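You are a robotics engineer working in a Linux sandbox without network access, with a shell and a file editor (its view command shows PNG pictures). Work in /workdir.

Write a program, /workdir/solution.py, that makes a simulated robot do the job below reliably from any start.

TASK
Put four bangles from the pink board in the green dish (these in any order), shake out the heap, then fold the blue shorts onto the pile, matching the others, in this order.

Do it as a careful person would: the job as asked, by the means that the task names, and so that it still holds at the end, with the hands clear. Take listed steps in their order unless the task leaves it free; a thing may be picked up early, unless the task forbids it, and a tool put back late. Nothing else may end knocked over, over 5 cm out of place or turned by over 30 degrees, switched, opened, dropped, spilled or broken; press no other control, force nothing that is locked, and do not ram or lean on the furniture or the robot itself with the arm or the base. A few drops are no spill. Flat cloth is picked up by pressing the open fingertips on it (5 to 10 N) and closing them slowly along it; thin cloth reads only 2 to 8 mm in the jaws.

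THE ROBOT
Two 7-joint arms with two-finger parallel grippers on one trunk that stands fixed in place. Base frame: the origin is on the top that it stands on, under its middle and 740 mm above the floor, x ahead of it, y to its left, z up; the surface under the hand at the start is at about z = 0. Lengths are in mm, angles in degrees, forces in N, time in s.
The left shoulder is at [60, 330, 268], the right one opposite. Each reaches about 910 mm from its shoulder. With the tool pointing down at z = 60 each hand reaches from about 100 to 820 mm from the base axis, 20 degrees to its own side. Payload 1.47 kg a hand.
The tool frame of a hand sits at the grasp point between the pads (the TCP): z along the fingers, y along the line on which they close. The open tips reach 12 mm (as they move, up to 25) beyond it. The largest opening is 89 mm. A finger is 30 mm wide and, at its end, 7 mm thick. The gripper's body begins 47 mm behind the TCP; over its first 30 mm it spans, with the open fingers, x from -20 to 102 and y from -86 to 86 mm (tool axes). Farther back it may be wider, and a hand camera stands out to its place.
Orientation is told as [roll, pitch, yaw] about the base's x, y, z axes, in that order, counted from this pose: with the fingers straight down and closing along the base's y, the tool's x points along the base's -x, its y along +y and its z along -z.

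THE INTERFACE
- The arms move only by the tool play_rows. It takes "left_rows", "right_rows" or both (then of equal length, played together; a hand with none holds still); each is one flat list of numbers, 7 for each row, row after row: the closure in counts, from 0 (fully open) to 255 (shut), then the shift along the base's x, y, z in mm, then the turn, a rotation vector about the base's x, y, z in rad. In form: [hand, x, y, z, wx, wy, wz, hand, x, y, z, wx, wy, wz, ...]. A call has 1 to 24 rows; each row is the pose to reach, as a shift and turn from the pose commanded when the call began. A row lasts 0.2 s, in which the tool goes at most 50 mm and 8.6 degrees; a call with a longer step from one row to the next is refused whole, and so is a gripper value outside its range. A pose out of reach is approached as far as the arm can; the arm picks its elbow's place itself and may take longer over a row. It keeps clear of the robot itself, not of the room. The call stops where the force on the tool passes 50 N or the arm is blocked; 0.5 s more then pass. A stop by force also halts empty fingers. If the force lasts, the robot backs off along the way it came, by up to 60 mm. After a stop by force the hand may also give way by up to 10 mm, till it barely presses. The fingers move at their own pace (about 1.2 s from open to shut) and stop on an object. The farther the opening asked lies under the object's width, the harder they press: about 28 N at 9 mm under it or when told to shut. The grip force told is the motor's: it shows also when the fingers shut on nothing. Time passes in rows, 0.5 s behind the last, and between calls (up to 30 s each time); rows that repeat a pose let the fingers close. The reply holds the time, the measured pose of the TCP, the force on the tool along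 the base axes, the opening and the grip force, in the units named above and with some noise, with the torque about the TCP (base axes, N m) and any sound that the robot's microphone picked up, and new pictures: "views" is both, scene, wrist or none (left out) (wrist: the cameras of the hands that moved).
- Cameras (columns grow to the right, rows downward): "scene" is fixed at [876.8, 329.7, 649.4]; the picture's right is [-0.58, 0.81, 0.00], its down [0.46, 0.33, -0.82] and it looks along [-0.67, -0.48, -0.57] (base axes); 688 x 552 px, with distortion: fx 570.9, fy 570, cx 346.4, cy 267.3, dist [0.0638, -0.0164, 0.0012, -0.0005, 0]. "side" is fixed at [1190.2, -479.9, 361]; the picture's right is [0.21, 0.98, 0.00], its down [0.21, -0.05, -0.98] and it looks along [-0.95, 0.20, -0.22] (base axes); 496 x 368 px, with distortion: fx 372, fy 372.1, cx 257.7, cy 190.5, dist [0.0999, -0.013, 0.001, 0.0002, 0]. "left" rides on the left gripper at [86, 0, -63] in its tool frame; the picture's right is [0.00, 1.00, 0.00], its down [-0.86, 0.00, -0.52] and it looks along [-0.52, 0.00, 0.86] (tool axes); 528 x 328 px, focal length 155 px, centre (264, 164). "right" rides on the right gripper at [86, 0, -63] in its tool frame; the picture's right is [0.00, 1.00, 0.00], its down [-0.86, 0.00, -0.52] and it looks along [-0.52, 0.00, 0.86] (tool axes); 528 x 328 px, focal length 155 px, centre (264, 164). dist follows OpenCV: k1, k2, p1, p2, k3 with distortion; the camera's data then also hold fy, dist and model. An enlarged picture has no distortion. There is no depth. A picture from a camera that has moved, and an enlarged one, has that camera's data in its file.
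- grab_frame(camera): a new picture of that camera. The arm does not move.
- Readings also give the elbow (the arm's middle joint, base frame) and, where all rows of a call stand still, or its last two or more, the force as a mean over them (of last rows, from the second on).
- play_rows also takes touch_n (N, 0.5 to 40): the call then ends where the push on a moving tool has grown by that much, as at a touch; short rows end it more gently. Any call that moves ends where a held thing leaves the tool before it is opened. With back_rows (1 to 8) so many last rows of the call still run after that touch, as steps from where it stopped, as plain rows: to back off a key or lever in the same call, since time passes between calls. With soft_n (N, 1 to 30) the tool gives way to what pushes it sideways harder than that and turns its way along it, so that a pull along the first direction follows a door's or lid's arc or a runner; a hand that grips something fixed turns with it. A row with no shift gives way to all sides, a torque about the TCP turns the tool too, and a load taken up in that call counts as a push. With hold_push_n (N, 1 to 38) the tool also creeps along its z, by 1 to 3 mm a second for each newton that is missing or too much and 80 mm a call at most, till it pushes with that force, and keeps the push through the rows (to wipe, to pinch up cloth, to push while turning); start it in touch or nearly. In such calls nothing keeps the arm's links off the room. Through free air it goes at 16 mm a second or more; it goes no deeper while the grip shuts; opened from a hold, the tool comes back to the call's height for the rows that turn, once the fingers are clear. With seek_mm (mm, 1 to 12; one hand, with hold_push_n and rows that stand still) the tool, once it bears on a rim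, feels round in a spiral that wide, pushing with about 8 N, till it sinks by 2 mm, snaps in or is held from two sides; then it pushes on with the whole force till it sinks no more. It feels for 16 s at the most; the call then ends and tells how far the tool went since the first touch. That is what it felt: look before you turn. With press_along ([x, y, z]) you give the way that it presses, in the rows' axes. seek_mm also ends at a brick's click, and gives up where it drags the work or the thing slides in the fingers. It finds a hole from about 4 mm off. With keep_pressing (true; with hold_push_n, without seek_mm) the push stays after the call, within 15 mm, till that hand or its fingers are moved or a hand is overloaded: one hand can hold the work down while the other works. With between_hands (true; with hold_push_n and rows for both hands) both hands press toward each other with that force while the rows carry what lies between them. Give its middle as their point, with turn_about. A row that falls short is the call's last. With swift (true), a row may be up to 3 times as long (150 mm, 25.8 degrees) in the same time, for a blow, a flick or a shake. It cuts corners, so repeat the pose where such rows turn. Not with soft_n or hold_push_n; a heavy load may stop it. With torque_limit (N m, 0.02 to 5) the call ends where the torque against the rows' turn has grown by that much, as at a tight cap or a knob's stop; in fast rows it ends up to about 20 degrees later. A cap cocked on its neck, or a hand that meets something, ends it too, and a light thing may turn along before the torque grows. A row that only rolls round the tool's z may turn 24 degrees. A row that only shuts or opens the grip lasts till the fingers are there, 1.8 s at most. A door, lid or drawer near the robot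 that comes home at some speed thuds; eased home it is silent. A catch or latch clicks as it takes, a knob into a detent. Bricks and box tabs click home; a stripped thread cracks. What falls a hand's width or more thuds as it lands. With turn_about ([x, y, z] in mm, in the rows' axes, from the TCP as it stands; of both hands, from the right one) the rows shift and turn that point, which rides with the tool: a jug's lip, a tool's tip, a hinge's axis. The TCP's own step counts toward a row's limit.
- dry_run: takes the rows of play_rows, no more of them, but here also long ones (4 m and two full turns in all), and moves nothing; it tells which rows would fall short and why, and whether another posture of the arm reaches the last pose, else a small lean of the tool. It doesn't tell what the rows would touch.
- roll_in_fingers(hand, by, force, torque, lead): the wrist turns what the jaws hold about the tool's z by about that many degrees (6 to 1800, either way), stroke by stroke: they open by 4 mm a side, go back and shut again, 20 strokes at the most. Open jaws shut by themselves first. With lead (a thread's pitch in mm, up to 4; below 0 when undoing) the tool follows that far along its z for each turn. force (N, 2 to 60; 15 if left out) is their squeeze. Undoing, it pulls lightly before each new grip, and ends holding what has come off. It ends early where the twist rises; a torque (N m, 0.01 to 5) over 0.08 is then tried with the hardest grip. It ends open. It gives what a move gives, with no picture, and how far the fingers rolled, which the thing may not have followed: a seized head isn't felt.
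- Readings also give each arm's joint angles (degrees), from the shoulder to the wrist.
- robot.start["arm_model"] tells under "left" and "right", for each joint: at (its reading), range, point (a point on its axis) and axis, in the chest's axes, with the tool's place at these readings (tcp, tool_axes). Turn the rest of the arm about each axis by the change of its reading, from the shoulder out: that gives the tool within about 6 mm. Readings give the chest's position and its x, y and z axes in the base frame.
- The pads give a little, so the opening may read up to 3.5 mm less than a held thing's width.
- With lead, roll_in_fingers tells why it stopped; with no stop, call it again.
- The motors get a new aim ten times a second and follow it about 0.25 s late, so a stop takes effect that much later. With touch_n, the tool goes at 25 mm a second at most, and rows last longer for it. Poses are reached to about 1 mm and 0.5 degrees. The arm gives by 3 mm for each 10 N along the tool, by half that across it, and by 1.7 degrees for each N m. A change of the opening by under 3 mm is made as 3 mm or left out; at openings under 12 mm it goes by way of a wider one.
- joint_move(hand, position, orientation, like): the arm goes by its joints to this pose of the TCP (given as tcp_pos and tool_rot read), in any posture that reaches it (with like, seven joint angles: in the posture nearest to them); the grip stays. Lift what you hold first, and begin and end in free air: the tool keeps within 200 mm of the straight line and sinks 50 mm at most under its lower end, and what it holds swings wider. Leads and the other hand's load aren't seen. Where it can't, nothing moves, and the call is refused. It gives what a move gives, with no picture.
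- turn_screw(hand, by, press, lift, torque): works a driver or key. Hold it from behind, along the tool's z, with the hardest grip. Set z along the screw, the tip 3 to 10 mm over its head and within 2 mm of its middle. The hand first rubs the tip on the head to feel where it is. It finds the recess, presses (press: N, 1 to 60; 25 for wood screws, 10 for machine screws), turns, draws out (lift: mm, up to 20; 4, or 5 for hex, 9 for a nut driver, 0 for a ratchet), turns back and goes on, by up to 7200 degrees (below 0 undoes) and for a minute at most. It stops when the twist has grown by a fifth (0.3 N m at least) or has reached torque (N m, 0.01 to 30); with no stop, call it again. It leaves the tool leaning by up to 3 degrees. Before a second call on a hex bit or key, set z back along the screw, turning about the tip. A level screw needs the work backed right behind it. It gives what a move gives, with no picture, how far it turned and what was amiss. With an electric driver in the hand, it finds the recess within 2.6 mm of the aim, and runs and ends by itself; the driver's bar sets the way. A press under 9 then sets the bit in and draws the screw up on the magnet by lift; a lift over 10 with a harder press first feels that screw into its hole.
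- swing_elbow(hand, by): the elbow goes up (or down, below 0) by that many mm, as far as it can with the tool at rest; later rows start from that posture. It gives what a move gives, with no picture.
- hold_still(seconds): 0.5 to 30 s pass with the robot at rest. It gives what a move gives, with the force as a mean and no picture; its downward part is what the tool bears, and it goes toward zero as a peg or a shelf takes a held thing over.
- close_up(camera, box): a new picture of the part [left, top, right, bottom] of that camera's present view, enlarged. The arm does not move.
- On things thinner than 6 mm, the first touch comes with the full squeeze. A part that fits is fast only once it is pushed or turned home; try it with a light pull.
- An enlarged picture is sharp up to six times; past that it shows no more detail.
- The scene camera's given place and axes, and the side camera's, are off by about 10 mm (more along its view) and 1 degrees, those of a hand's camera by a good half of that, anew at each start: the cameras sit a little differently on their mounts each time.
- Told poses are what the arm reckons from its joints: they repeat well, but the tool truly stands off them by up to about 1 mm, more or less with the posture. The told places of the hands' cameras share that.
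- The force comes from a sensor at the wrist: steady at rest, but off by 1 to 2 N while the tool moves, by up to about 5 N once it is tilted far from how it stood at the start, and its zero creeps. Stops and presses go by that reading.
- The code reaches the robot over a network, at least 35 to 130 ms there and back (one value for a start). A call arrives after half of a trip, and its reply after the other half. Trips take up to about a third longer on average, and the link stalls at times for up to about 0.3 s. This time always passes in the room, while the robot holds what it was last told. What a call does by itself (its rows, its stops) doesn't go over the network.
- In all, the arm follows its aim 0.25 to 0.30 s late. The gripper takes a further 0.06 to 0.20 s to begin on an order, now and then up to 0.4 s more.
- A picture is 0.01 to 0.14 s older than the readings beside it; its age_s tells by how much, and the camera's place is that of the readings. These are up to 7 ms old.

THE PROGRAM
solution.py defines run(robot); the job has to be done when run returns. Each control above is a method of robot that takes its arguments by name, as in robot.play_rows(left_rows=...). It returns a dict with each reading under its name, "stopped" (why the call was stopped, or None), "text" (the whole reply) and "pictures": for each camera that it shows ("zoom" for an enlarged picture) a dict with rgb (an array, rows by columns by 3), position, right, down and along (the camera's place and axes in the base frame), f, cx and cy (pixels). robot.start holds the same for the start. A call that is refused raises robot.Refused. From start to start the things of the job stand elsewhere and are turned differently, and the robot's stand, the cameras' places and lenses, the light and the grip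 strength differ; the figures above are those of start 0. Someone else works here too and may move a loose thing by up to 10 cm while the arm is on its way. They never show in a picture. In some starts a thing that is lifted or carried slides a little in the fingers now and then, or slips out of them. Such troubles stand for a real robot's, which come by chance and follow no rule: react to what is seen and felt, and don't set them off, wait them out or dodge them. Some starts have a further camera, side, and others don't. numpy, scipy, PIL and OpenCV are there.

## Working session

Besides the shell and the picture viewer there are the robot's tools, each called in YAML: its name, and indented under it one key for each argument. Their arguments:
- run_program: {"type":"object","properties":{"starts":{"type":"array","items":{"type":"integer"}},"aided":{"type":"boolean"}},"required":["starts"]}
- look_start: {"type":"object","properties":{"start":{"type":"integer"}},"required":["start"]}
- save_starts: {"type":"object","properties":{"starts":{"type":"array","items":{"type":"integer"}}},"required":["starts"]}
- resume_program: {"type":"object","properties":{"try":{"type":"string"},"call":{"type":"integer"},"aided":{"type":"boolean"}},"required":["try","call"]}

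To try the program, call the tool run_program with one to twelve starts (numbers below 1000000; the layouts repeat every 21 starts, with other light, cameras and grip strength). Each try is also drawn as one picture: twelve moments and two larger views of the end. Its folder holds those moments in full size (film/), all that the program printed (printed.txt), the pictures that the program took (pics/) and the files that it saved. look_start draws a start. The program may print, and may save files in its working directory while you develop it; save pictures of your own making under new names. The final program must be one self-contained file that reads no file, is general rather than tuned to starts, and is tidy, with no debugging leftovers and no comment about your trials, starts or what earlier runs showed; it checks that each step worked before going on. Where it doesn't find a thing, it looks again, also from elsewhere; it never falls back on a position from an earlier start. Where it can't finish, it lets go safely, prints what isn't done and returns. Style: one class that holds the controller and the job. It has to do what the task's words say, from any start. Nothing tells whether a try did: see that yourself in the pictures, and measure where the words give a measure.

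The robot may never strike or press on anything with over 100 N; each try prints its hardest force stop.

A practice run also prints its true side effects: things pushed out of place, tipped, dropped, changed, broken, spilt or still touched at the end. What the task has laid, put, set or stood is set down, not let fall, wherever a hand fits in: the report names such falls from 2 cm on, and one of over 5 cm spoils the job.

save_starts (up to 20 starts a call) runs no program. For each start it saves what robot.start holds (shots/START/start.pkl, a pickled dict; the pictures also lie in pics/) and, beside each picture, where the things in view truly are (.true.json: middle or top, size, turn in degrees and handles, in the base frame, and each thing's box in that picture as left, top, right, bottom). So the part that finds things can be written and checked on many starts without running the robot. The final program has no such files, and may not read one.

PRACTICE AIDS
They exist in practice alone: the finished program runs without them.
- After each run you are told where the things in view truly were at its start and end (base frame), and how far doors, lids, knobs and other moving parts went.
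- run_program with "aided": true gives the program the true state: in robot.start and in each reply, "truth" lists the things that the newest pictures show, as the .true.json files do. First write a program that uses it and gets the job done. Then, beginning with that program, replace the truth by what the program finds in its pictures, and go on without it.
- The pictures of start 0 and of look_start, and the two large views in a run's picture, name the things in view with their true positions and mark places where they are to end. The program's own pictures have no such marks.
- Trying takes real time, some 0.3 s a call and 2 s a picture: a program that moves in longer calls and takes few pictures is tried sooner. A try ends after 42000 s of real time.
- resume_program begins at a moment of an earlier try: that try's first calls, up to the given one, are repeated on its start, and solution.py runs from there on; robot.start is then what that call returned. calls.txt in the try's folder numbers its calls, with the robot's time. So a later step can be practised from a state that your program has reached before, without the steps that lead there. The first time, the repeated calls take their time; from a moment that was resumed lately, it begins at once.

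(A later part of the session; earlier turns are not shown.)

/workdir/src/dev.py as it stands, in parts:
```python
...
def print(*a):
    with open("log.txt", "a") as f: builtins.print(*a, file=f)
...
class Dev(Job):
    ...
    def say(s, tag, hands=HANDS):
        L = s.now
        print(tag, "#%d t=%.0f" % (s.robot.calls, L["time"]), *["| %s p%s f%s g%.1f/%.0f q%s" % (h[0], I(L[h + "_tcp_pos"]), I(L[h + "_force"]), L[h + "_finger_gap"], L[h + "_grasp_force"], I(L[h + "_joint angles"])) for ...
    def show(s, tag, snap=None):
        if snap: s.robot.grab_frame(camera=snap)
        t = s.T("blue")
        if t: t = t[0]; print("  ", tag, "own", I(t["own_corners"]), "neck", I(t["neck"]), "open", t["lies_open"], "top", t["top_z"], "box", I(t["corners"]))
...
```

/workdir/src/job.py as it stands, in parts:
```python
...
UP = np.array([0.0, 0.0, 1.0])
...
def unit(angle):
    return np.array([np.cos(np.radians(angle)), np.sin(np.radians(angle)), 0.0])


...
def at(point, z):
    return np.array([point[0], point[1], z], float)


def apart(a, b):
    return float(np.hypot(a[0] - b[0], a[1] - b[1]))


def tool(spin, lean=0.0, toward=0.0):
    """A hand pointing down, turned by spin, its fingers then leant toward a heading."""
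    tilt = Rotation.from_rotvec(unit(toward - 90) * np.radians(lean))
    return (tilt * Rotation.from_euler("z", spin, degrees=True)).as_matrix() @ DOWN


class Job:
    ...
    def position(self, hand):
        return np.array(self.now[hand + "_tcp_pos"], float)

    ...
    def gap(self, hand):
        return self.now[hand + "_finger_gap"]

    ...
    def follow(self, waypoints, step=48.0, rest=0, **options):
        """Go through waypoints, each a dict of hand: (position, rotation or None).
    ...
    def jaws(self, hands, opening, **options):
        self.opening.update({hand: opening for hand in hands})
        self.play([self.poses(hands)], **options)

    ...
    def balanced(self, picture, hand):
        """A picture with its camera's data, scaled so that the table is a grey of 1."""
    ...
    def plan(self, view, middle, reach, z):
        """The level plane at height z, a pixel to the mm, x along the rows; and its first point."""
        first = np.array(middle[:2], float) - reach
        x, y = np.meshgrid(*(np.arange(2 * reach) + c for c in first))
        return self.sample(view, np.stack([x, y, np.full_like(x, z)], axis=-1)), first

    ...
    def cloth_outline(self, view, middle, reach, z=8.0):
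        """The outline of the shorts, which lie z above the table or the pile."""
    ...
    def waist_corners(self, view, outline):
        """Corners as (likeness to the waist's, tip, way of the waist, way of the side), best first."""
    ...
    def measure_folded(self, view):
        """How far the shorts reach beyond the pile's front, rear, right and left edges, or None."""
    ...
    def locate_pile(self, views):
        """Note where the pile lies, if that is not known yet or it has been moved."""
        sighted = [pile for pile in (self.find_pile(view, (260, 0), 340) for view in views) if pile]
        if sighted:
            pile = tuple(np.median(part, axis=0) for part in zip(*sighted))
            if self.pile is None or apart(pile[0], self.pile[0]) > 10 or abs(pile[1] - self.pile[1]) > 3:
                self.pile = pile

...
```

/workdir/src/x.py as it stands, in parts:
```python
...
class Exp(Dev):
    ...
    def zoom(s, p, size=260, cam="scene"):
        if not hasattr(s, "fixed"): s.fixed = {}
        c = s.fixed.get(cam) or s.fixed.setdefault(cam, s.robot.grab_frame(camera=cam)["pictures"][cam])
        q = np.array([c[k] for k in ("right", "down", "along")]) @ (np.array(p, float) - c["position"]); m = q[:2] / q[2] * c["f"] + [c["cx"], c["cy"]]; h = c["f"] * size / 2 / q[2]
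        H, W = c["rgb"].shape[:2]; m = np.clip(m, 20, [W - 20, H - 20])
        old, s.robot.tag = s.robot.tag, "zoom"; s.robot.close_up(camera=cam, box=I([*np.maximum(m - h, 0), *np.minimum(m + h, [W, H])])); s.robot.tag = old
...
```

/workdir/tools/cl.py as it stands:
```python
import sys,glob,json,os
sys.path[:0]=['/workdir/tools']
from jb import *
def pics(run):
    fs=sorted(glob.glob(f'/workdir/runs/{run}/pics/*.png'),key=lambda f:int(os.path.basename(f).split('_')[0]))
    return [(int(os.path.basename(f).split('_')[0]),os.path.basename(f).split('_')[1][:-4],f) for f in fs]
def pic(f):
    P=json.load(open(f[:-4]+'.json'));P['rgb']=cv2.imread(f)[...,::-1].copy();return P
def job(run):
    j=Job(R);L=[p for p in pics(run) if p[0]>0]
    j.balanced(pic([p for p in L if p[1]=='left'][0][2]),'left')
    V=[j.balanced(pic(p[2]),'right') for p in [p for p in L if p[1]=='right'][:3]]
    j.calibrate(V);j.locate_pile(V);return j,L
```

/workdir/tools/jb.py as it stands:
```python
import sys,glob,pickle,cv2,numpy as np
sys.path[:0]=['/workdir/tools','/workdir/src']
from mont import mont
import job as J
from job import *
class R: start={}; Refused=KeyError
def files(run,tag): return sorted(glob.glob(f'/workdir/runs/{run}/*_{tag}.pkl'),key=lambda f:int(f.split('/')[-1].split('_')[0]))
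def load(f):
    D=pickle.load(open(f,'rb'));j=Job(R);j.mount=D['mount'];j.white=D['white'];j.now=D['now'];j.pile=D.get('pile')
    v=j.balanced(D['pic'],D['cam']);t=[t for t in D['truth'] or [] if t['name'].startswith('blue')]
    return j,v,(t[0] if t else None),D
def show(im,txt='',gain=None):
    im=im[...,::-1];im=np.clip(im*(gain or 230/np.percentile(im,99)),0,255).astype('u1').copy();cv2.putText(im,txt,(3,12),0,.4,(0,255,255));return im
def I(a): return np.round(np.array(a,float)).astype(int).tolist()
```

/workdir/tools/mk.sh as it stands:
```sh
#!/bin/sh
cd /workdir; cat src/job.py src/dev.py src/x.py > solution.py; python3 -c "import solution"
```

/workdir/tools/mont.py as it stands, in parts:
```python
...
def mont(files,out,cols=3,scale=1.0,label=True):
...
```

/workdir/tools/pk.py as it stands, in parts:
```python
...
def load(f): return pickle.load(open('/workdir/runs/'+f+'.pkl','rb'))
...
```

View /workdir/tmp/a.png

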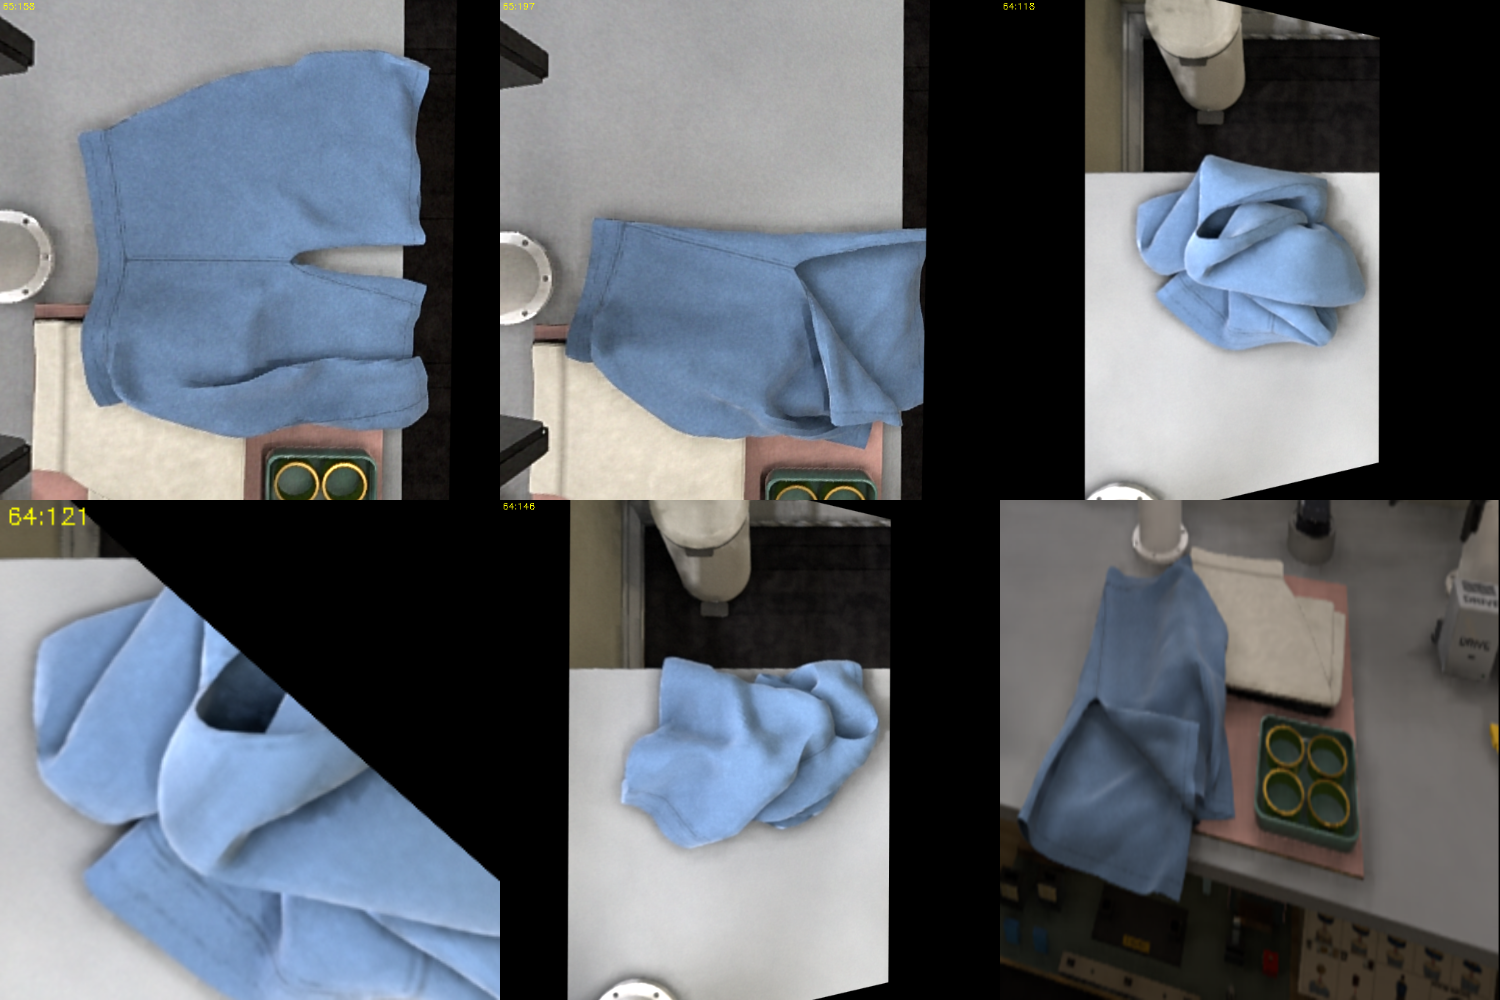

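```bash
cd /workdir; python3 - <<'EOF'
import glob,re
G=lambda l,h:(re.search(r'\| '+h+r' p\[[^\]]*\] f\[[^\]]*\] g([\d.]+/\d+)',l) or [0,'-'])[1]
print("corner pinches: shut > lift > next")
for R in ('050','051','052','062','063','064'):
    row=[]
    for f in sorted(glob.glob(f'runs/{R}_start*/log.txt')):
        L=open(f).read().splitlines();s=f.split('start')[1].split('/')[0];k=0
        for i,l in enumerate(L):
            if re.match(r'(pick_corner|take_back) #',l) and G(l,'r')!='-' and float(G(l,'r').split('/')[0])<25:
                nx=[x for x in L[i+1:i+30] if re.match(r'lift #|take_free_corner #',x)][:2]
                j=next((n for n in range(i+1,len(L)) if re.match(r'take_free_corner #|with the shorts|put_down',L[n])),i)
                drop=any('held thing left' in x for x in L[i:j+2])
                row.append(f"{s}{'*' if k else ''}:{G(l,'r')}>"+'>'.join(G(x,'r') for x in nx)+(' DROP' if drop else ''));k+=1
    print(R,'  '.join(row))
print("legs pinch")
for R in ('050','051','052','062','063','064'):
    row=[]
    for f in sorted(glob.glob(f'runs/{R}_start*/log.txt')):
        L=open(f).read().splitlines();s=f.split('start')[1].split('/')[0]
        for i,l in enumerate(L):
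            if l.startswith('halve #'):
                sh=[x for x in L[max(i-9,0):i] if x.startswith('  shut') and '| r' in x]; op=[x for x in L[max(i-4,0):i] if x.startswith('  opening') and '| l' in x and '| r' in x]
                hv=next((x for x in L[i:i+5] if x.startswith('  halved')),'')
                row.append(f"{s}:{G(sh[-1],'r') if sh else ''}>{G(op[-1],'r') if op else ''}"+(' NONE' if 'None' in hv else ''))
    print(R,'  '.join(row))
EOF
```

```text
corner pinches: shut > lift > next
050 10:8.0/27>7.7/26>7.1/26  10*:5.3/28>4.8/28>4.1/28  11:7.7/20>6.7/18>6.7/17  14:8.8/17>8.4/16>8.4/17  15:8.4/18>8.1/16>8.1/17  15*:7.3/16>7.3/16>7.3/16  16:7.6/19>6.8/17>7.6/19  16*:8.4/20>7.6/19>8.0/19  18:6.8/28>6.5/28>6.5/28  2:7.9/14>7.6/13>7.9/14  3:8.8/19>4.4/6>4.0/7  5:8.2/19>7.0/17>6.6/16  7:8.0/15>7.2/13>6.8/12  8:8.0/19>7.6/17>6.8/16  9:8.4/16>7.9/14>7.9/15  9*:3.3/28>3.3/28>2.9/28
051 1:8.9/18>8.1/15>8.5/17  10:8.0/17>7.1/14>7.1/14  14:8.4/16>8.0/15>7.1/13  17:7.6/18>7.2/16>6.8/16  18:8.2/28>7.5/26>7.5/27  19:7.9/17>7.6/16>7.6/17  2:6.5/25>6.5/25>6.5/25  3:7.9/18>7.7/17>4.4/27  4:5.9/16>5.2/28>4.5/28  5:8.2/16>7.0/14>7.0/13  7:8.4/18>7.6/15>8.4/16  8:8.0/17>7.6/15>7.6/15
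052 21:8.1/15>7.1/13>7.1/13  22:8.0/15>7.6/14>7.6/14  25:8.8/17>8.4/16>8.4/16  27:7.5/28>5.2/28>4.9/28  31:8.1/19>7.2/17>6.9/15  32:7.9/18>7.2/16>6.8/15  33:7.2/18>6.7/17>6.7/16  34:8.1/28>7.3/28>7.3/28  35:8.0/18>3.8/28>3.8/28  35*:8.8/24>6.3/18>5.9/17  35*:8.4/27>8.0/24>6.3/21  35*:8.8/17>7.3/12>5.2/28  36:7.7/20>6.6/18>6.6/17  37:7.5/28>7.2/28>7.2/28  38:8.3/19>7.7/17>8.0/17
062 39:8.0/27>6.4/28>6.8/28  40:8.0/18>7.5/17>7.5/17  44:7.9/14>7.9/14>7.9/14  45:8.4/28>6.9/24>6.9/24  47:8.0/19>7.5/18>7.5/17  47*:8.8/22>8.5/21>8.0/19  48:6.5/28>6.5/28>6.5/28  49:7.3/14>5.9/12>5.3/28  50:8.0/14>7.2/12>6.8/12  51:7.9/27>6.8/24>7.2/25  53:8.8/16>8.5/15>8.5/15  55:8.7/18>5.1/28>4.8/27  56:8.7/18>8.0/15>8.4/16
063 0:8.7/15>8.5/14>8.1/13  0*:8.5/28>5.5/20>0.0/0 DROP  0*:6.4/20>5.3/17>3.7/28  0*:8.7/16>6.9/10>4.4/28  10:8.0/28>4.8/28>3.6/28  10*:5.3/28>5.3/28>4.8/29  12:6.8/28>6.5/28>6.5/28  12*:9.9/22>7.2/14>6.8/13  2:8.5/17>7.9/16>6.8/14  2*:6.5/19>5.9/17>5.6/16  2*:5.9/25>5.9/25>5.2/25  3:8.8/19>7.7/16>7.9/17  3*:9.9/23>8.4/20>6.8/15  4:9.4/28>4.9/28>4.5/28  4*:3.5/28>3.5/28>3.5/28  4*:8.4/27>7.3/24>3.1/28  4*:9.4/18>8.8/16>8.4/28  5:7.0/28>6.2/28>6.2/27  5*:8.2/15>6.2/10>5.1/27  7:5.6/28>5.6/28>4.4/28  7*:6.4/28>6.0/28>6.0/28  9:7.9/16>7.7/14>7.9/16  9*:9.7/29>9.7/28>5.5/28
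064 12:7.6/19>6.8/16>6.8/16  12*:4.6/8>4.6/8>4.6/8  3:8.4/19>7.3/16>7.7/16  3*:8.4/27>5.3/27>5.3/26  5:7.4/19>7.0/16>6.6/16  5*:4.3/28>3.9/27>3.9/28  5*:3.9/28>3.9/28>3.9/28  7:8.0/16>7.2/13>6.8/12  7*:7.2/19>6.8/18>4.0/27  9:11.2/21>9.9/17>5.9/7
legs pinch
050 10:5.3/20>5.3/20  11:4.8/28>4.8/28  14:4.8/28>4.8/28  15:11.9/18>8.1/28  15:4.9/28>4.9/28  16:4.8/28>4.8/28  18:12.2/18>4.8/27  2:4.9/25>4.9/25  5:13.3/20>6.2/28  7:8.0/16>8.0/15  9:6.8/17>4.8/28
051 1:6.3/16>4.8/28  10:4.8/28>4.8/28  14:8.0/16>4.8/28  17:4.9/28>4.9/28  18:4.8/28>4.8/28  19:6.8/15>4.8/28  2:12.4/15>8.5/24  3:4.8/27>4.8/27  4:5.6/16>4.9/27  5:6.6/17>5.9/15  7:7.6/18>7.6/17  8:4.8/28>4.8/28
052 21:6.9/16>4.8/28  22:7.2/16>4.8/28  25:7.9/16>4.8/28  27:4.9/28>4.9/28  31:8.1/17>4.8/25  32:5.5/28>4.8/28  33:8.3/20>4.8/28  34:4.8/28>4.8/28  36:4.9/28>4.9/28  37:7.2/16>4.8/28  38:4.8/28>4.8/28
062 39:9.6/28>4.8/28  40:4.8/28>4.8/28  44:13.2/17>5.2/21  45:4.8/28>4.8/28  47:8.0/21>7.5/21  47:7.2/18>4.8/28  48:4.8/28>4.8/28  49:6.9/18>6.9/19  50:5.1/21>4.8/21  51:4.7/27>4.7/27  53:4.9/26>4.9/26  55:8.0/18>4.8/28  56:7.6/14>4.8/28
063 0:4.8/28>4.8/28  12:7.2/28>7.2/28  3:8.4/18>8.4/18  5:7.4/16>4.7/28  7:10.8/22>4.8/28  9:7.3/17>7.3/16
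064 12:13.3/18>4.9/25  12:6.1/23>6.1/23  3:11.7/20>10.8/18  5:4.7/28>4.7/27  7:6.8/16>4.8/28
```

```bash
cd /workdir; python3 - <<'EOF'
import sys;sys.path[:0]=['/workdir/tools']
from cl import *
out=[]
for s in (64,65):
    j,L=job(f'066_start{s}')
    prev=None
    for i,(n,c,f) in enumerate(L):
        if c=='left' and i>3 and L[i-1][1]=='zoom' and (s==64 or n>200):
            v=j.balanced(pic(L[i-1][2]),'right');o=v['origin']
            ol=j.cloth_outline(v,o,260); cs=j.waist_corners(v,ol)
            im,first=j.plan(v,cs[0][1],110,8); im=show(im,f'{s}:{n} {cs[0][0]:.2f}')
            k=0
            while L[i+k][1]=='left': k+=1
            a=[cv2.resize(cv2.imread(L[i+m][2])[:,130:400],(181,220)) for m in (0,min(k-1,4))]
            out.append(np.hstack([im]+a)); print(s,n,k)
mont(out,'tmp/a.png',2)
EOF
```

```text
64 220 6
64 283 3
64 1266 12
64 1325 6Traceback (most recent call last):
  File "<stdin>", line 13, in <module>
IndexError: list index out of range
```

View /workdir/tmp/a.png

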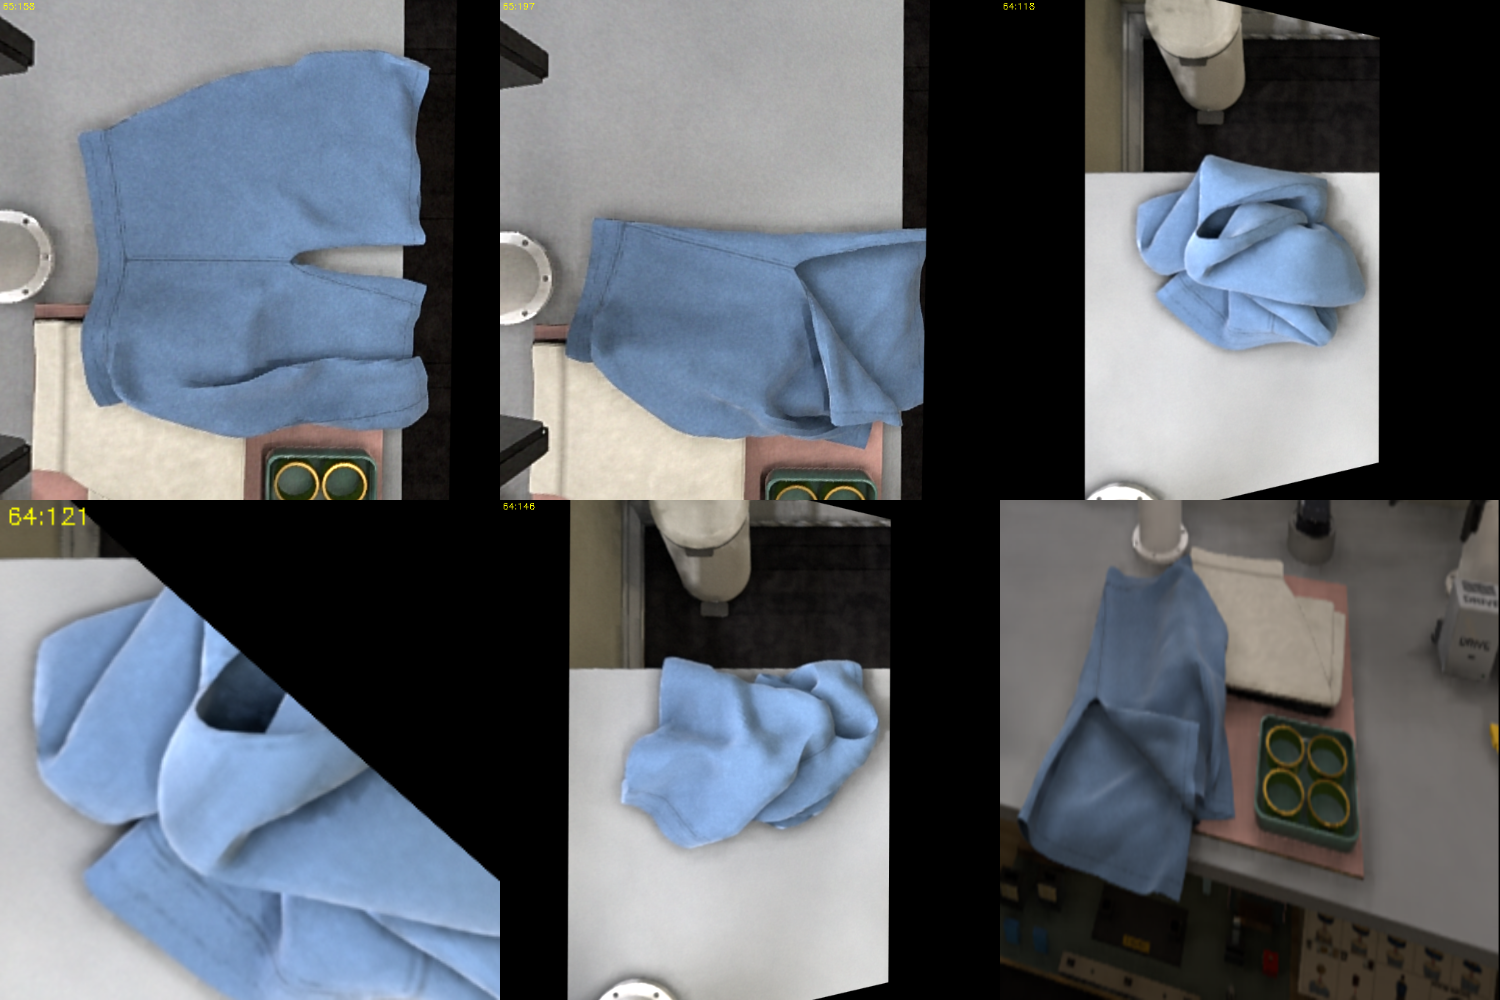

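```bash
cd /workdir; python3 - <<'EOF'
import sys;sys.path[:0]=['/workdir/tools']
from cl import *
out=[]
for s in (64,65):
    j,L=job(f'066_start{s}')
    for i,(n,c,f) in enumerate(L):
        if c=='left' and i>3 and L[i-1][1]=='zoom' and (s==64 or n>200):
            v=j.balanced(pic(L[i-1][2]),'right');o=v['origin']
            ol=j.cloth_outline(v,o,260); cs=j.waist_corners(v,ol)
            im,first=j.plan(v,cs[0][1],110,8); im=show(im,f'{s}:{n} {cs[0][0]:.2f}')
            k=0
            while i+k<len(L) and L[i+k][1]=='left': k+=1
            a=[cv2.resize(cv2.imread(L[i+m][2])[:,130:400],(181,220)) for m in (0,min(k-1,4))]
            out.append(np.hstack([im]+a)); print(s,n,k)
mont(out,'tmp/a.png',2)
EOF
```

```text
64 220 6
64 283 3
64 1266 12
64 1325 6
64 1592 12
65 750 18
65 992 15
65 1370 12
```

View /workdir/tmp/a.png

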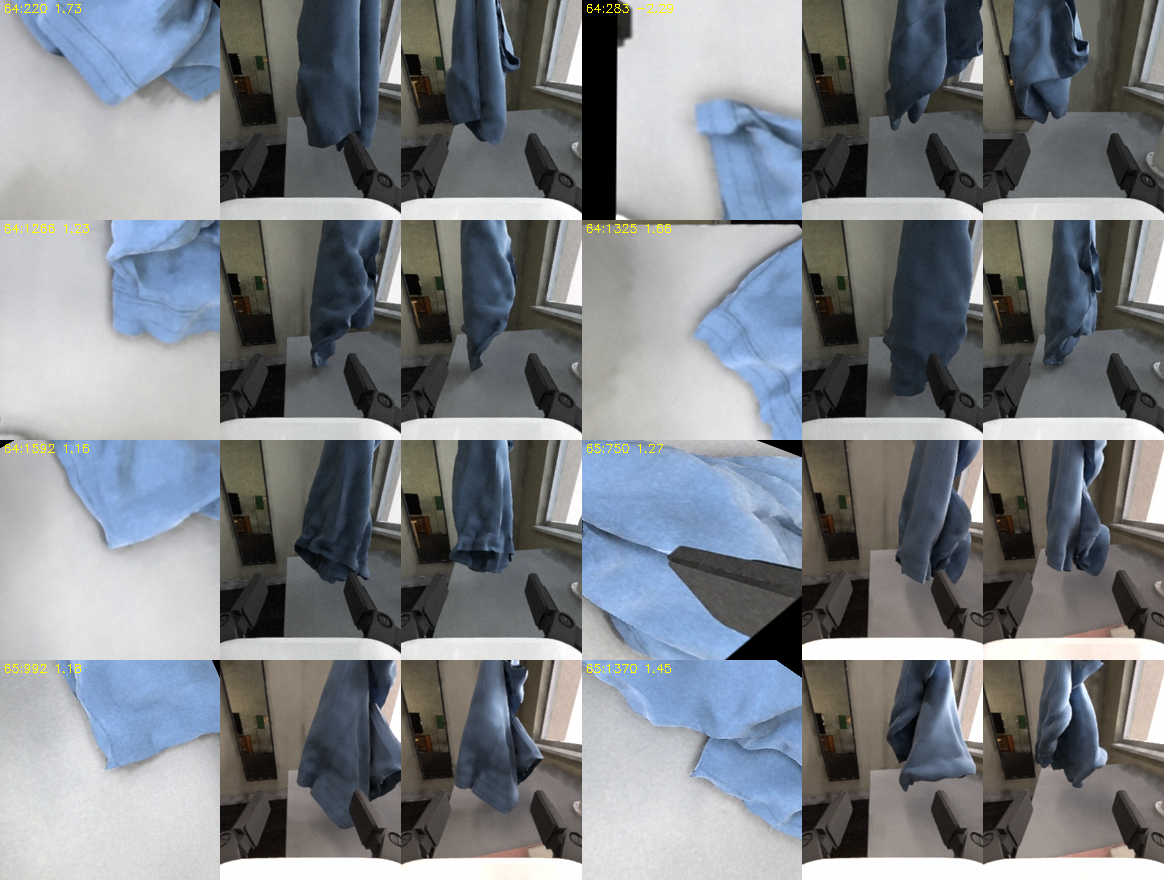

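```bash
cd /workdir; python3 - <<'EOF'
import sys;sys.path[:0]=['/workdir/tools']
from cl import *
out=[]
j,L=job('066_start64')
print([(n,c[0]) for n,c,f in L if 200<n<330])
for n,c,f in L:
    if 219<n<300 and c=='left': 
        im=cv2.resize(cv2.imread(f)[:,130:400],(247,300)); cv2.putText(im,str(n),(3,12),0,.4,(0,255,255)); out.append(im)
out=out[:9]
for n,c,f in L:
    if 235<n<272 and c=='zoom':
        v=j.balanced(pic(f),'right'); o=v['origin']
        if o[2]>300 and len(out)<10: im,first=j.plan(v,o,340,8); out.append(cv2.resize(show(im,f'{n}'),(300,300))[:,26:273])
j,L=job('066_start65')
print([(n,c[0]) for n,c,f in L if 200<n<330])
for n,c,f in L:
    if 200<n<275 and c=='zoom' and len(out)<15:
        v=j.balanced(pic(f),'right'); o=v['origin']
        im,first=j.plan(v,o,340 if o[2]>300 else 130,8); out.append(cv2.resize(show(im,f'65:{n}'),(300,300))[:,26:273])
mont(out,'tmp/a.png',5)
EOF
```

```text
[(202, 'r'), (203, 'z'), (207, 'r'), (208, 'z'), (220, 'l'), (222, 'l'), (224, 'l'), (229, 'l'), (231, 'l'), (233, 'l'), (256, 'r'), (257, 'z'), (267, 'r'), (269, 'r'), (270, 'z'), (283, 'l'), (285, 'l'), (287, 'l'), (307, 'r'), (309, 'r'), (310, 'z'), (313, 'r'), (315, 'r'), (316, 'z')]
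[(207, 'r'), (208, 'z'), (218, 'r'), (220, 'r'), (221, 'z'), (224, 'r'), (225, 'z'), (239, 'r'), (242, 'r'), (243, 'z'), (246, 'r'), (248, 'r'), (249, 'z'), (269, 'r'), (271, 'r'), (272, 'z'), (275, 'r'), (277, 'r'), (278, 'z'), (281, 'r'), (282, 'z'), (321, 'r'), (323, 'r'), (324, 'z'), (327, 'r'), (329, 'r')]
```

View /workdir/tmp/a.png

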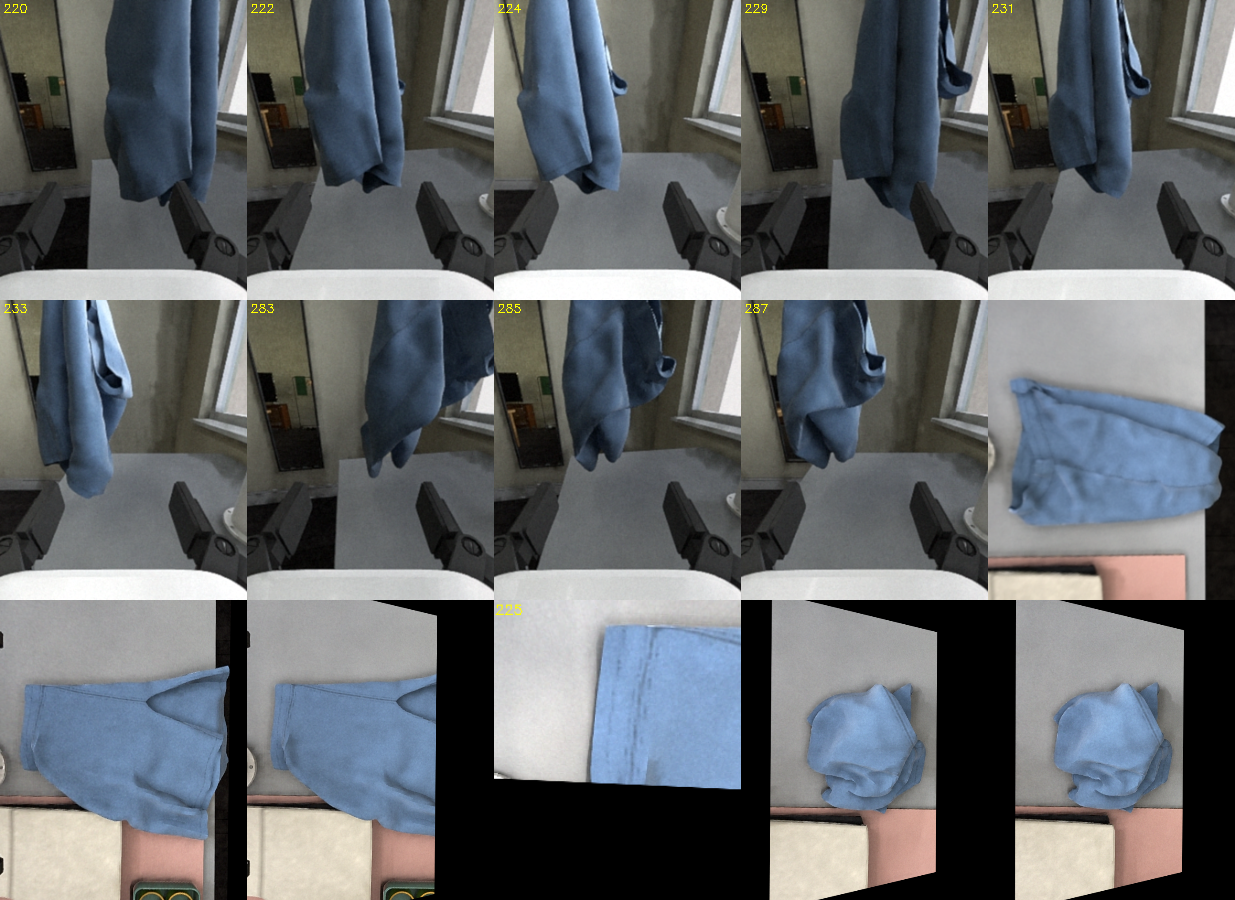

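```bash
cd /workdir
cp src/x0.py src/x.py; python3 - <<'EOF'
import sys;sys.path[:0]=['/workdir/tools']
from cl import *
j,L=job('066_start65')
open('src/x.py','a').write(f'''        s.mount["right"] = np.array({j.mount["right"].round(3).tolist()}); s.pile = (np.array([389.0, -240.2, 38]), 1.24); s.dish = (np.array([486.0, -1, 30]), 1.0); s.stored = [0] * 4
        s.opening = {{"left": 0.0, "right": 0.0}}
        s.say("resumed"); s.zoom(s.position("right"), 260)
''')
EOF
cat >> src/x.py <<'EOF'
        o = dict(hold_push_n=7, press_along=[0, 0, -1])
        s.jaws(["right"], s.gap("right") + 7); s.jaws(["right"], 4.0, **o); s.jaws(["right"], 0.0, **o); s.zoom(s.position("right"), 260)
        band, angle = at(s.position("left"), 0), 0
        length = apart(band, s.position("right"))
        def ridge(y, z, turned, left, right):
            point = np.array([232.0, y, z])
            return {"left": (point, tool(180 + turned, left, turned - 90)), "right": (point + length * unit(turned), tool(180 + turned, right, turned + 90))}
        for y, z, l in ((10, 80, 25), (30, 180, 25)):
            s.follow([ridge(band[1] + y, z, angle, l, 0)], step=30); s.say("up %d" % z); s.zoom(s.position("right") - 40 * UP, 320)
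        s.follow([ridge(-170, 370, 0, 20, 0)], step=30, rest=2); s.say("top"); s.zoom(s.position("right") - 100 * UP, 500)
EOF
sh tools/mk.sh
```

```text
(no output)
```

resume_program:
  try: "066_start65"
  call: 152
  aided: true

```text
start 65: the program ran to its end; ended at 233 s after 12 calls; force stops 0; side effects: denim shorts is still touched; picture: runs/067_start65/film.png
truly, at the start (base frame, mm): bangle middle [571.0, -136.0, 15.0], turned -28.0 degrees; keep dish top [486.0, -1.0, 10.0], turned 91.0 degrees; bangle middle [531.0, -223.0, 15.0], turned -89.0 degrees; bangle middle [472.0, -364.0, 9.0], turned -30.0 degrees; bangle middle [439.0, -139.0, 15.0], turned -89.0 degrees; blue denim shorts middle [248.0, -807.0, 33.0], its own corners (two of the hem, then the upper outer ends) [[186.0, -879.0, 1.0], [300.0, -845.0, 1.0], [296.0, -778.0, 3.0], [117.0, -763.0, 6.0]], the middle of its top edge [272.0, -704.0, 1.0], 24% lying open; green dish middle [486.0, -1.0, 19.0], turned 91.0 degrees; pink board middle [335.0, -92.0, 3.0], turned 91.0 degrees; folded cream shorts middle [249.0, -86.0, 34.0], turned 92.0 degrees; folded black shorts middle [259.0, -83.0, 15.0], turned 89.0 degrees; yellow small plug middle [341.0, 295.0, 6.0], turned 90.0 degrees; yellow lead middle [459.0, 325.0, 2.0]
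truly, at the end (base frame, mm): bangle middle [516.0, 31.0, 19.0], turned -128.0 degrees; keep dish top [486.0, -1.0, 10.0], turned 91.0 degrees; bangle middle [453.0, 30.0, 19.0], turned -20.0 degrees; bangle middle [516.0, -32.0, 19.0], turned -93.0 degrees; bangle middle [453.0, -33.0, 19.0], turned -28.0 degrees; blue denim shorts middle [393.0, -172.0, 219.0], its own corners (two of the hem, then the upper outer ends) [[649.0, -182.0, 130.0], [560.0, -131.0, 8.0], [182.0, -156.0, 195.0], [192.0, -218.0, 210.0]], the middle of its top edge [197.0, -169.0, 360.0], 16% lying open; folded cream shorts middle [249.0, -86.0, 34.0], turned 92.0 degrees; folded black shorts middle [258.0, -83.0, 15.0], turned 89.0 degrees; pink board middle [335.0, -93.0, 3.0], turned 91.0 degrees; green dish middle [486.0, -1.0, 19.0], turned 91.0 degrees
```

```bash
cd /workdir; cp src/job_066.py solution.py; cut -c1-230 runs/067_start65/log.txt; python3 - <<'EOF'
import sys;sys.path[:0]=['/workdir/tools']
from cl import *
out=[cv2.resize(pickle.load(open(f,'rb'))['pic']['rgb'][...,::-1],(375,300)) for f in files('067_start65','zoom')]
mont(out,'tmp/a.png',3)
EOF
```

```text
resumed #0 t=223 | l p[227, -324, 35] f[0, 0, 0] g6.4/21 q[42, 51, 37, 96, -46, 24, 102] | r p[578, -326, 28] f[-1, -1, 8] g12.0/13 q[-17, 28, 18, 117, -14, 37, 11]
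  opening #2 t=223 | r p[578, -326, 28] f[-1, -1, 8] g12.0/13 q[-17, 28, 18, 117, -14, 37, 11]
  shut #5 t=227 | r p[578, -326, 28] f[-1, 0, 6] g11.6/15 q[-17, 28, 18, 117, -14, 37, 11]
up 80 #7 t=229 | l p[232, -314, 80] f[0, 0, 0] g6.4/20 q[37, 44, 41, 101, -43, 24, 100] | r p[582, -314, 77] f[0, 0, -1] g11.6/15 q[-17, 23, 20, 115, -11, 44, 9]
up 180 #9 t=230 | l p[232, -294, 180] f[1, 0, -2] g6.4/21 q[27, 34, 53, 103, -33, 34, 94] | r p[582, -294, 179] f[-1, 0, -1] g11.6/15 q[-17, 14, 22, 109, -6, 58, 9]
top #11 t=233 | l p[232, -170, 370] f[1, 0, -2] g6.4/21 q[-35, 17, 112, 106, -12, 61, 80] | r p[583, -171, 370] f[-2, 0, -2] g11.6/15 q[-5, 17, 28, 74, -8, 91, 22]
```

View /workdir/tmp/a.png

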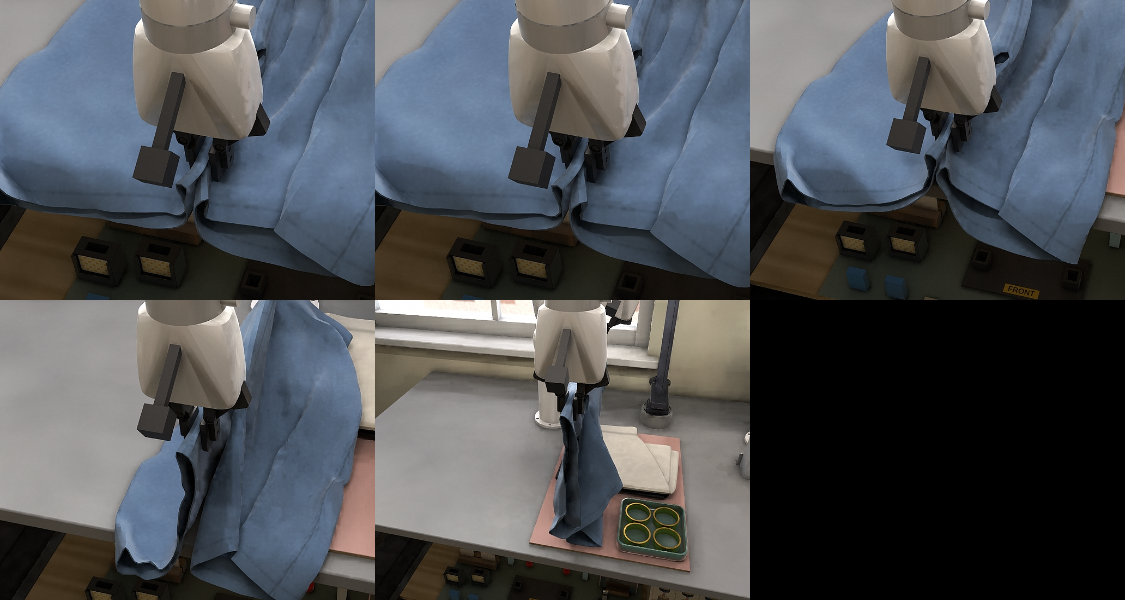

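```bash
cd /workdir; cat > tmp/c4.py <<'EOF'
import sys;sys.path[:0]=['/workdir/tools']
from cl import *
out=[];Rn=sys.argv[1]
for s in sys.argv[2:]:
    j,L=job(f'{Rn}_start{s}')
    Z=[p for p in L if p[1]=='zoom']
    j.locate_pile([j.balanced(pic(Z[-2][2]),'right')])
    v=j.balanced(pic(Z[-1][2]),'right');e=j.measure_folded(v)
    print(s,'front/rear/right/left',I(e),'size',I([e[:2].sum(),e[2:].sum()]))
    c,a=j.pile;m=c-140*unit(a)+160*unit(a+90)
    im,first=j.plan(v,m,190,55);im=show(im,str(s))
    q=np.array([c,c-280*unit(a),c-280*unit(a)+319*unit(a+90),c+319*unit(a+90)])[:,:2]-first
    cv2.polylines(im,[q.round().astype(np.int32)],True,(0,0,255),1)
    out.append(cv2.resize(im,(300,300),interpolation=cv2.INTER_AREA))
mont(out,'tmp/a.png',5)
EOF
python3 tmp/c4.py 066 20 57 58 59 60 61 63 66 67 68
```

```text
20 front/rear/right/left [2, -3, -4, -7] size [-1, -11]
57 front/rear/right/left [-2, 7, -5, 1] size [5, -4]
58 front/rear/right/left [-6, -4, -2, -19] size [-10, -21]
59 front/rear/right/left [3, 5, -3, -8] size [8, -11]
60 front/rear/right/left [0, -2, -5, -3] size [-2, -8]
61 front/rear/right/left [2, -7, -4, -7] size [-5, -11]
63 front/rear/right/left [5, -4, -3, -4] size [0, -7]
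66 front/rear/right/left [9, 2, 7, -5] size [10, 2]
67 front/rear/right/left [-2, 1, -5, -5] size [-2, -10]
68 front/rear/right/left [-1, -8, -4, 4] size [-9, 0]
```

View /workdir/tmp/a.png

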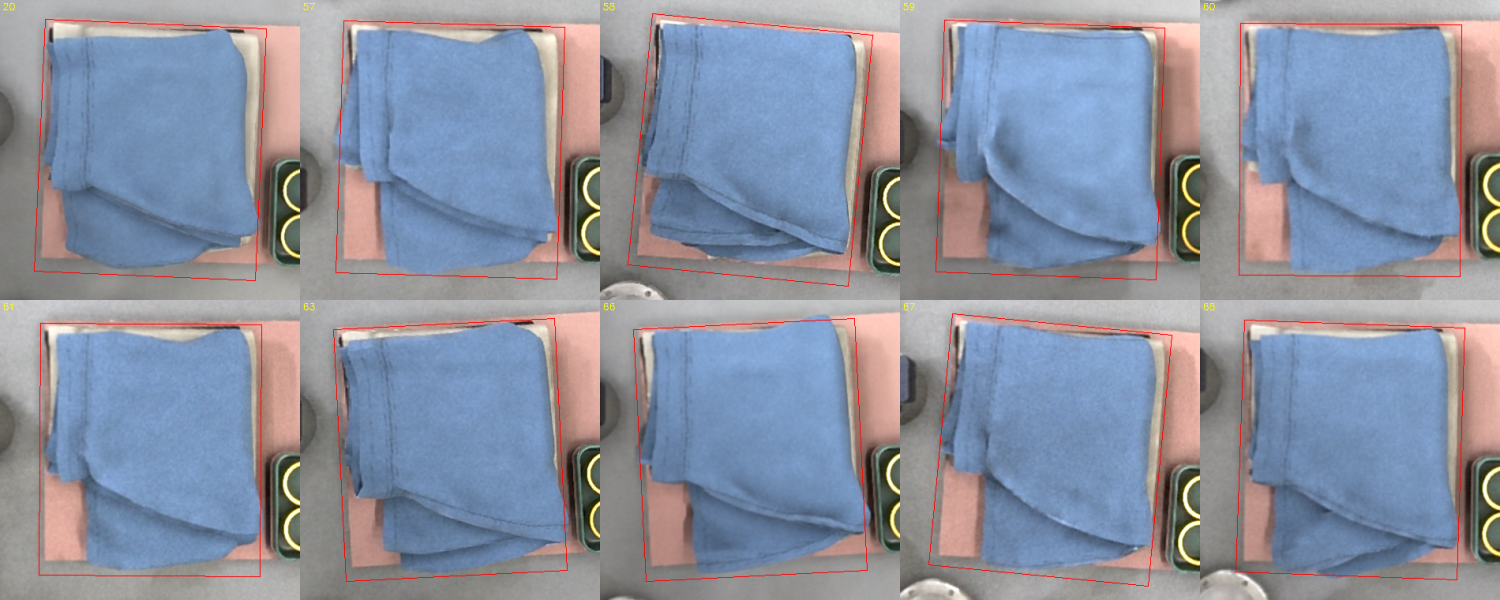

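```bash
cd /workdir; python3 - <<'EOF'
import glob,re,json
for R in ('050','052','062','063','064'):
    for f in sorted(glob.glob(f'runs/{R}_start*/log.txt')):
        L=open(f).read().splitlines();s=f.split('start')[1].split('/')[0];row=[];w=''
        for l in L:
            m=re.match(r'(pick_corner|take_back|pick_tip|pick_anywhere) #\d+ t=(\d+).*\| r p.* g([\d.]+)/',l)
            if m and float(m[3])<25: row.append({'pick_corner':'C','take_back':'B','pick_tip':'T','pick_anywhere':'.'}[m[1]]+(m[2] if m[1]!='pick_anywhere' else ''))
            m=re.match(r'  W2 (.*) true (\[\[.*)',l)
            if m: w='z'+str([c[2] for c in json.loads(m[2])]).replace(' ','')
            if l.startswith('take_free_corner') and w: row.append(w); w=''
            if l.startswith('with the shorts'): row.append('!'+l[17:].replace('the ','').replace('shorts ','')[:16])
            if l.startswith('  folded'): row.append('FOLD')
        if sum(r[0] in 'CBT' for r in row)>1: print(R,s,' '.join(row).replace('. .','..').replace('. .','..')[:520])
EOF
```

```text
050 10 C118 !forced at slide_ . C323 !hands do not hol ........ !no end of waistb ........ !no end of waistb
050 15 C124 !forced at measur .... C536 FOLD
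050 16 C114 !forced at take_f C150 FOLD
050 9 C128 !forced at halve C271 FOLD
052 35 C120 !waistband's othe C207 !waistband's othe C291 !waistband's othe C375 !waistband's othe
062 47 C134 FOLD !fold does not ma . !stopped in row 2 !stopped in row 2 ................... C1578 FOLD
063 0 C150 z[-449,-628,-344,-19] FOLD !fold does not ma B399 !stopped in row 1 C436 z[-553,-487,-104,-239] !waistband's othe C532 z[-573,-496,-75,-222] !waistband's othe T631 z[-622,-42,-398,-606] !waistband's othe T724 z[-392,-628,-375,-51] !waistband's othe T848 z[-619,-43,-440,-620] !waistband's othe
063 1 T93 z[-533,-232,-476,-522] !stopped in row 1 T189 z[-584,-191,-264,-514] !do not lie open T296 z[-242,-627,-522,-238] !waistband's othe !stopped in row 8 T416 z[-623,-233,-211,-500] !waistband's othe T541 z[-42,-628,-625,-453] !waistband's othe T639 z[-626,-57,-442,-626] !waistband's othe T748 z[-490,-592,-279,-101] !do not lie open T939 z[-588,-119,-334,-537] !do not lie open
063 10 T95 z[-599,-120,-310,-522] !do not lie open C188 z[-469,-628,-361,-19] C419 z[-428,-610,-331,-11] T643 z[-605,-611,-628,-615] T836 z[-605,-611,-628,-615] !waistband's othe T990 !stopped in row 9
063 12 C148 z[-433,-627,-346,-19] FOLD !fold does not ma B376 z[-628,-436,-18,-330] !do not lie open T518 z[-364,-394,-304,-262] !do not lie open T628 z[-23,-613,-626,-479] !waistband's othe T733 z[-627,-150,-314,-553] !stopped in row 1 T904 z[-13,-628,-628,-461] !waistband's othe
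063 2 T87 z[-224,-388,-368,-287] !do not lie open C184 !stopped in row 4 T245 z[-73,-627,-629,-460] !waistband's othe T390 z[-622,-41,-466,-608] !waistband's othe T496 z[-510,-579,-230,-78] !waistband's othe C592 z[-456,-628,-330,-30] C722 z[-627,-434,-21,-329] !waistband's othe T825 z[-110,-609,-578,-344] !do not lie open
063 3 C127 z[-450,-628,-349,-32] FOLD !fold does not ma B388 z[-473,-448,-14,-11] !waistband's othe T556 z[-68,-623,-625,-399] !waistband's othe T659 z[-575,-487,-113,-255] !do not lie open T788 z[-114,-568,-525,-343] !do not lie open
063 4 T88 z[-492,-523,-197,-113] !waistband's othe T197 z[-10,-628,-629,-473] !waistband's othe C286 z[-28,-628,-628,-460] !waistband's othe T409 z[-587,-209,-149,-447] !waistband's othe C516 z[-620,-448,-22,-350] !waistband's othe T610 z[-70,-590,-517,-258] !waistband's othe C701 z[-625,-481,-35,-332] T828 z[-564,-266,-179,-425] !hands do not hol C916 z[-625,-439,-8,-305] !hands do not hol
063 5 C132 z[-441,-628,-343,-19] FOLD !fold does not ma B396 z[-628,-472,-23,-339] !waistband's othe T495 z[-24,-628,-628,-477] !waistband's othe T592 z[-598,-145,-272,-516] !waistband's othe T777 z[-106,-619,-599,-458] !waistband's othe T932 z[-628,-34,-480,-624] !waistband's othe
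063 6 T104 z[-149,-583,-580,-447] !waistband's othe T206 z[-488,-590,-278,-107] !do not lie open T407 z[-628,-73,-421,-604] !waistband's othe T521 z[-139,-628,-575,-318] !hands do not hol T629 z[-593,-152,-286,-520] !do not lie open T801 z[-323,-618,-427,-139] !do not lie open
063 7 C135 z[-453,-628,-345,-30] FOLD !fold does not ma B419 z[-450,-449,-9,-31] !waistband's othe T522 !stopped in row 6 T580 z[-628,-20,-480,-630] !waistband's othe T678 z[-502,-627,-313,-80] !a pose is out of !a pose is out of !a pose is out of !a pose is out of !a pose is out of !a pose is out of !a pose is out of !a pose is out of !a pose is out of !a pose is out of !a pose is out of !a pose is out of !a pose is out of !a pose is out of
063 8 T91 z[-548,-452,-78,-266] !do not lie open T254 z[-628,-42,-384,-609] !waistband's othe T376 z[-326,-584,-403,-133] !waistband's othe T515 z[-625,-307,-122,-456] !hands do not hol T725 z[-27,-627,-628,-433] !stopped in row 7 T811 z[-527,-520,-173,-185] !waistband's othe T980 z[-627,-36,-444,-627] !waistband's othe
063 9 C122 z[-445,-628,-346,-20] FOLD !fold does not ma B361 z[-629,-434,2,-358] !do not lie open T505 z[-25,-622,-623,-469] !waistband's othe T606 z[-578,-140,-93,-275] !do not lie open T801 !stopped in row 4 T872 z[-570,-130,-434,-556] !waistband's othe
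064 12 C124 z[-435,-627,-347,-19] FOLD !fold does not ma B399 z[-628,-455,-26,-358] FOLD
064 3 C152 z[-449,-629,-350,-32] FOLD !fold does not ma B442 z[-490,-468,-7,-17] !waistband's othe .. !no end of waistb
064 5 C136 z[-440,-628,-343,-19] FOLD !fold does not ma B410 z[-436,-436,1,-34] !waistband's othe . C552 z[-628,-12,-437,-625] !waistband's othe !no end of waistb
064 7 C124 z[-441,-628,-347,-21] FOLD !fold does not ma ... C642 z[-514,-595,-258,-102] !do not lie open
```

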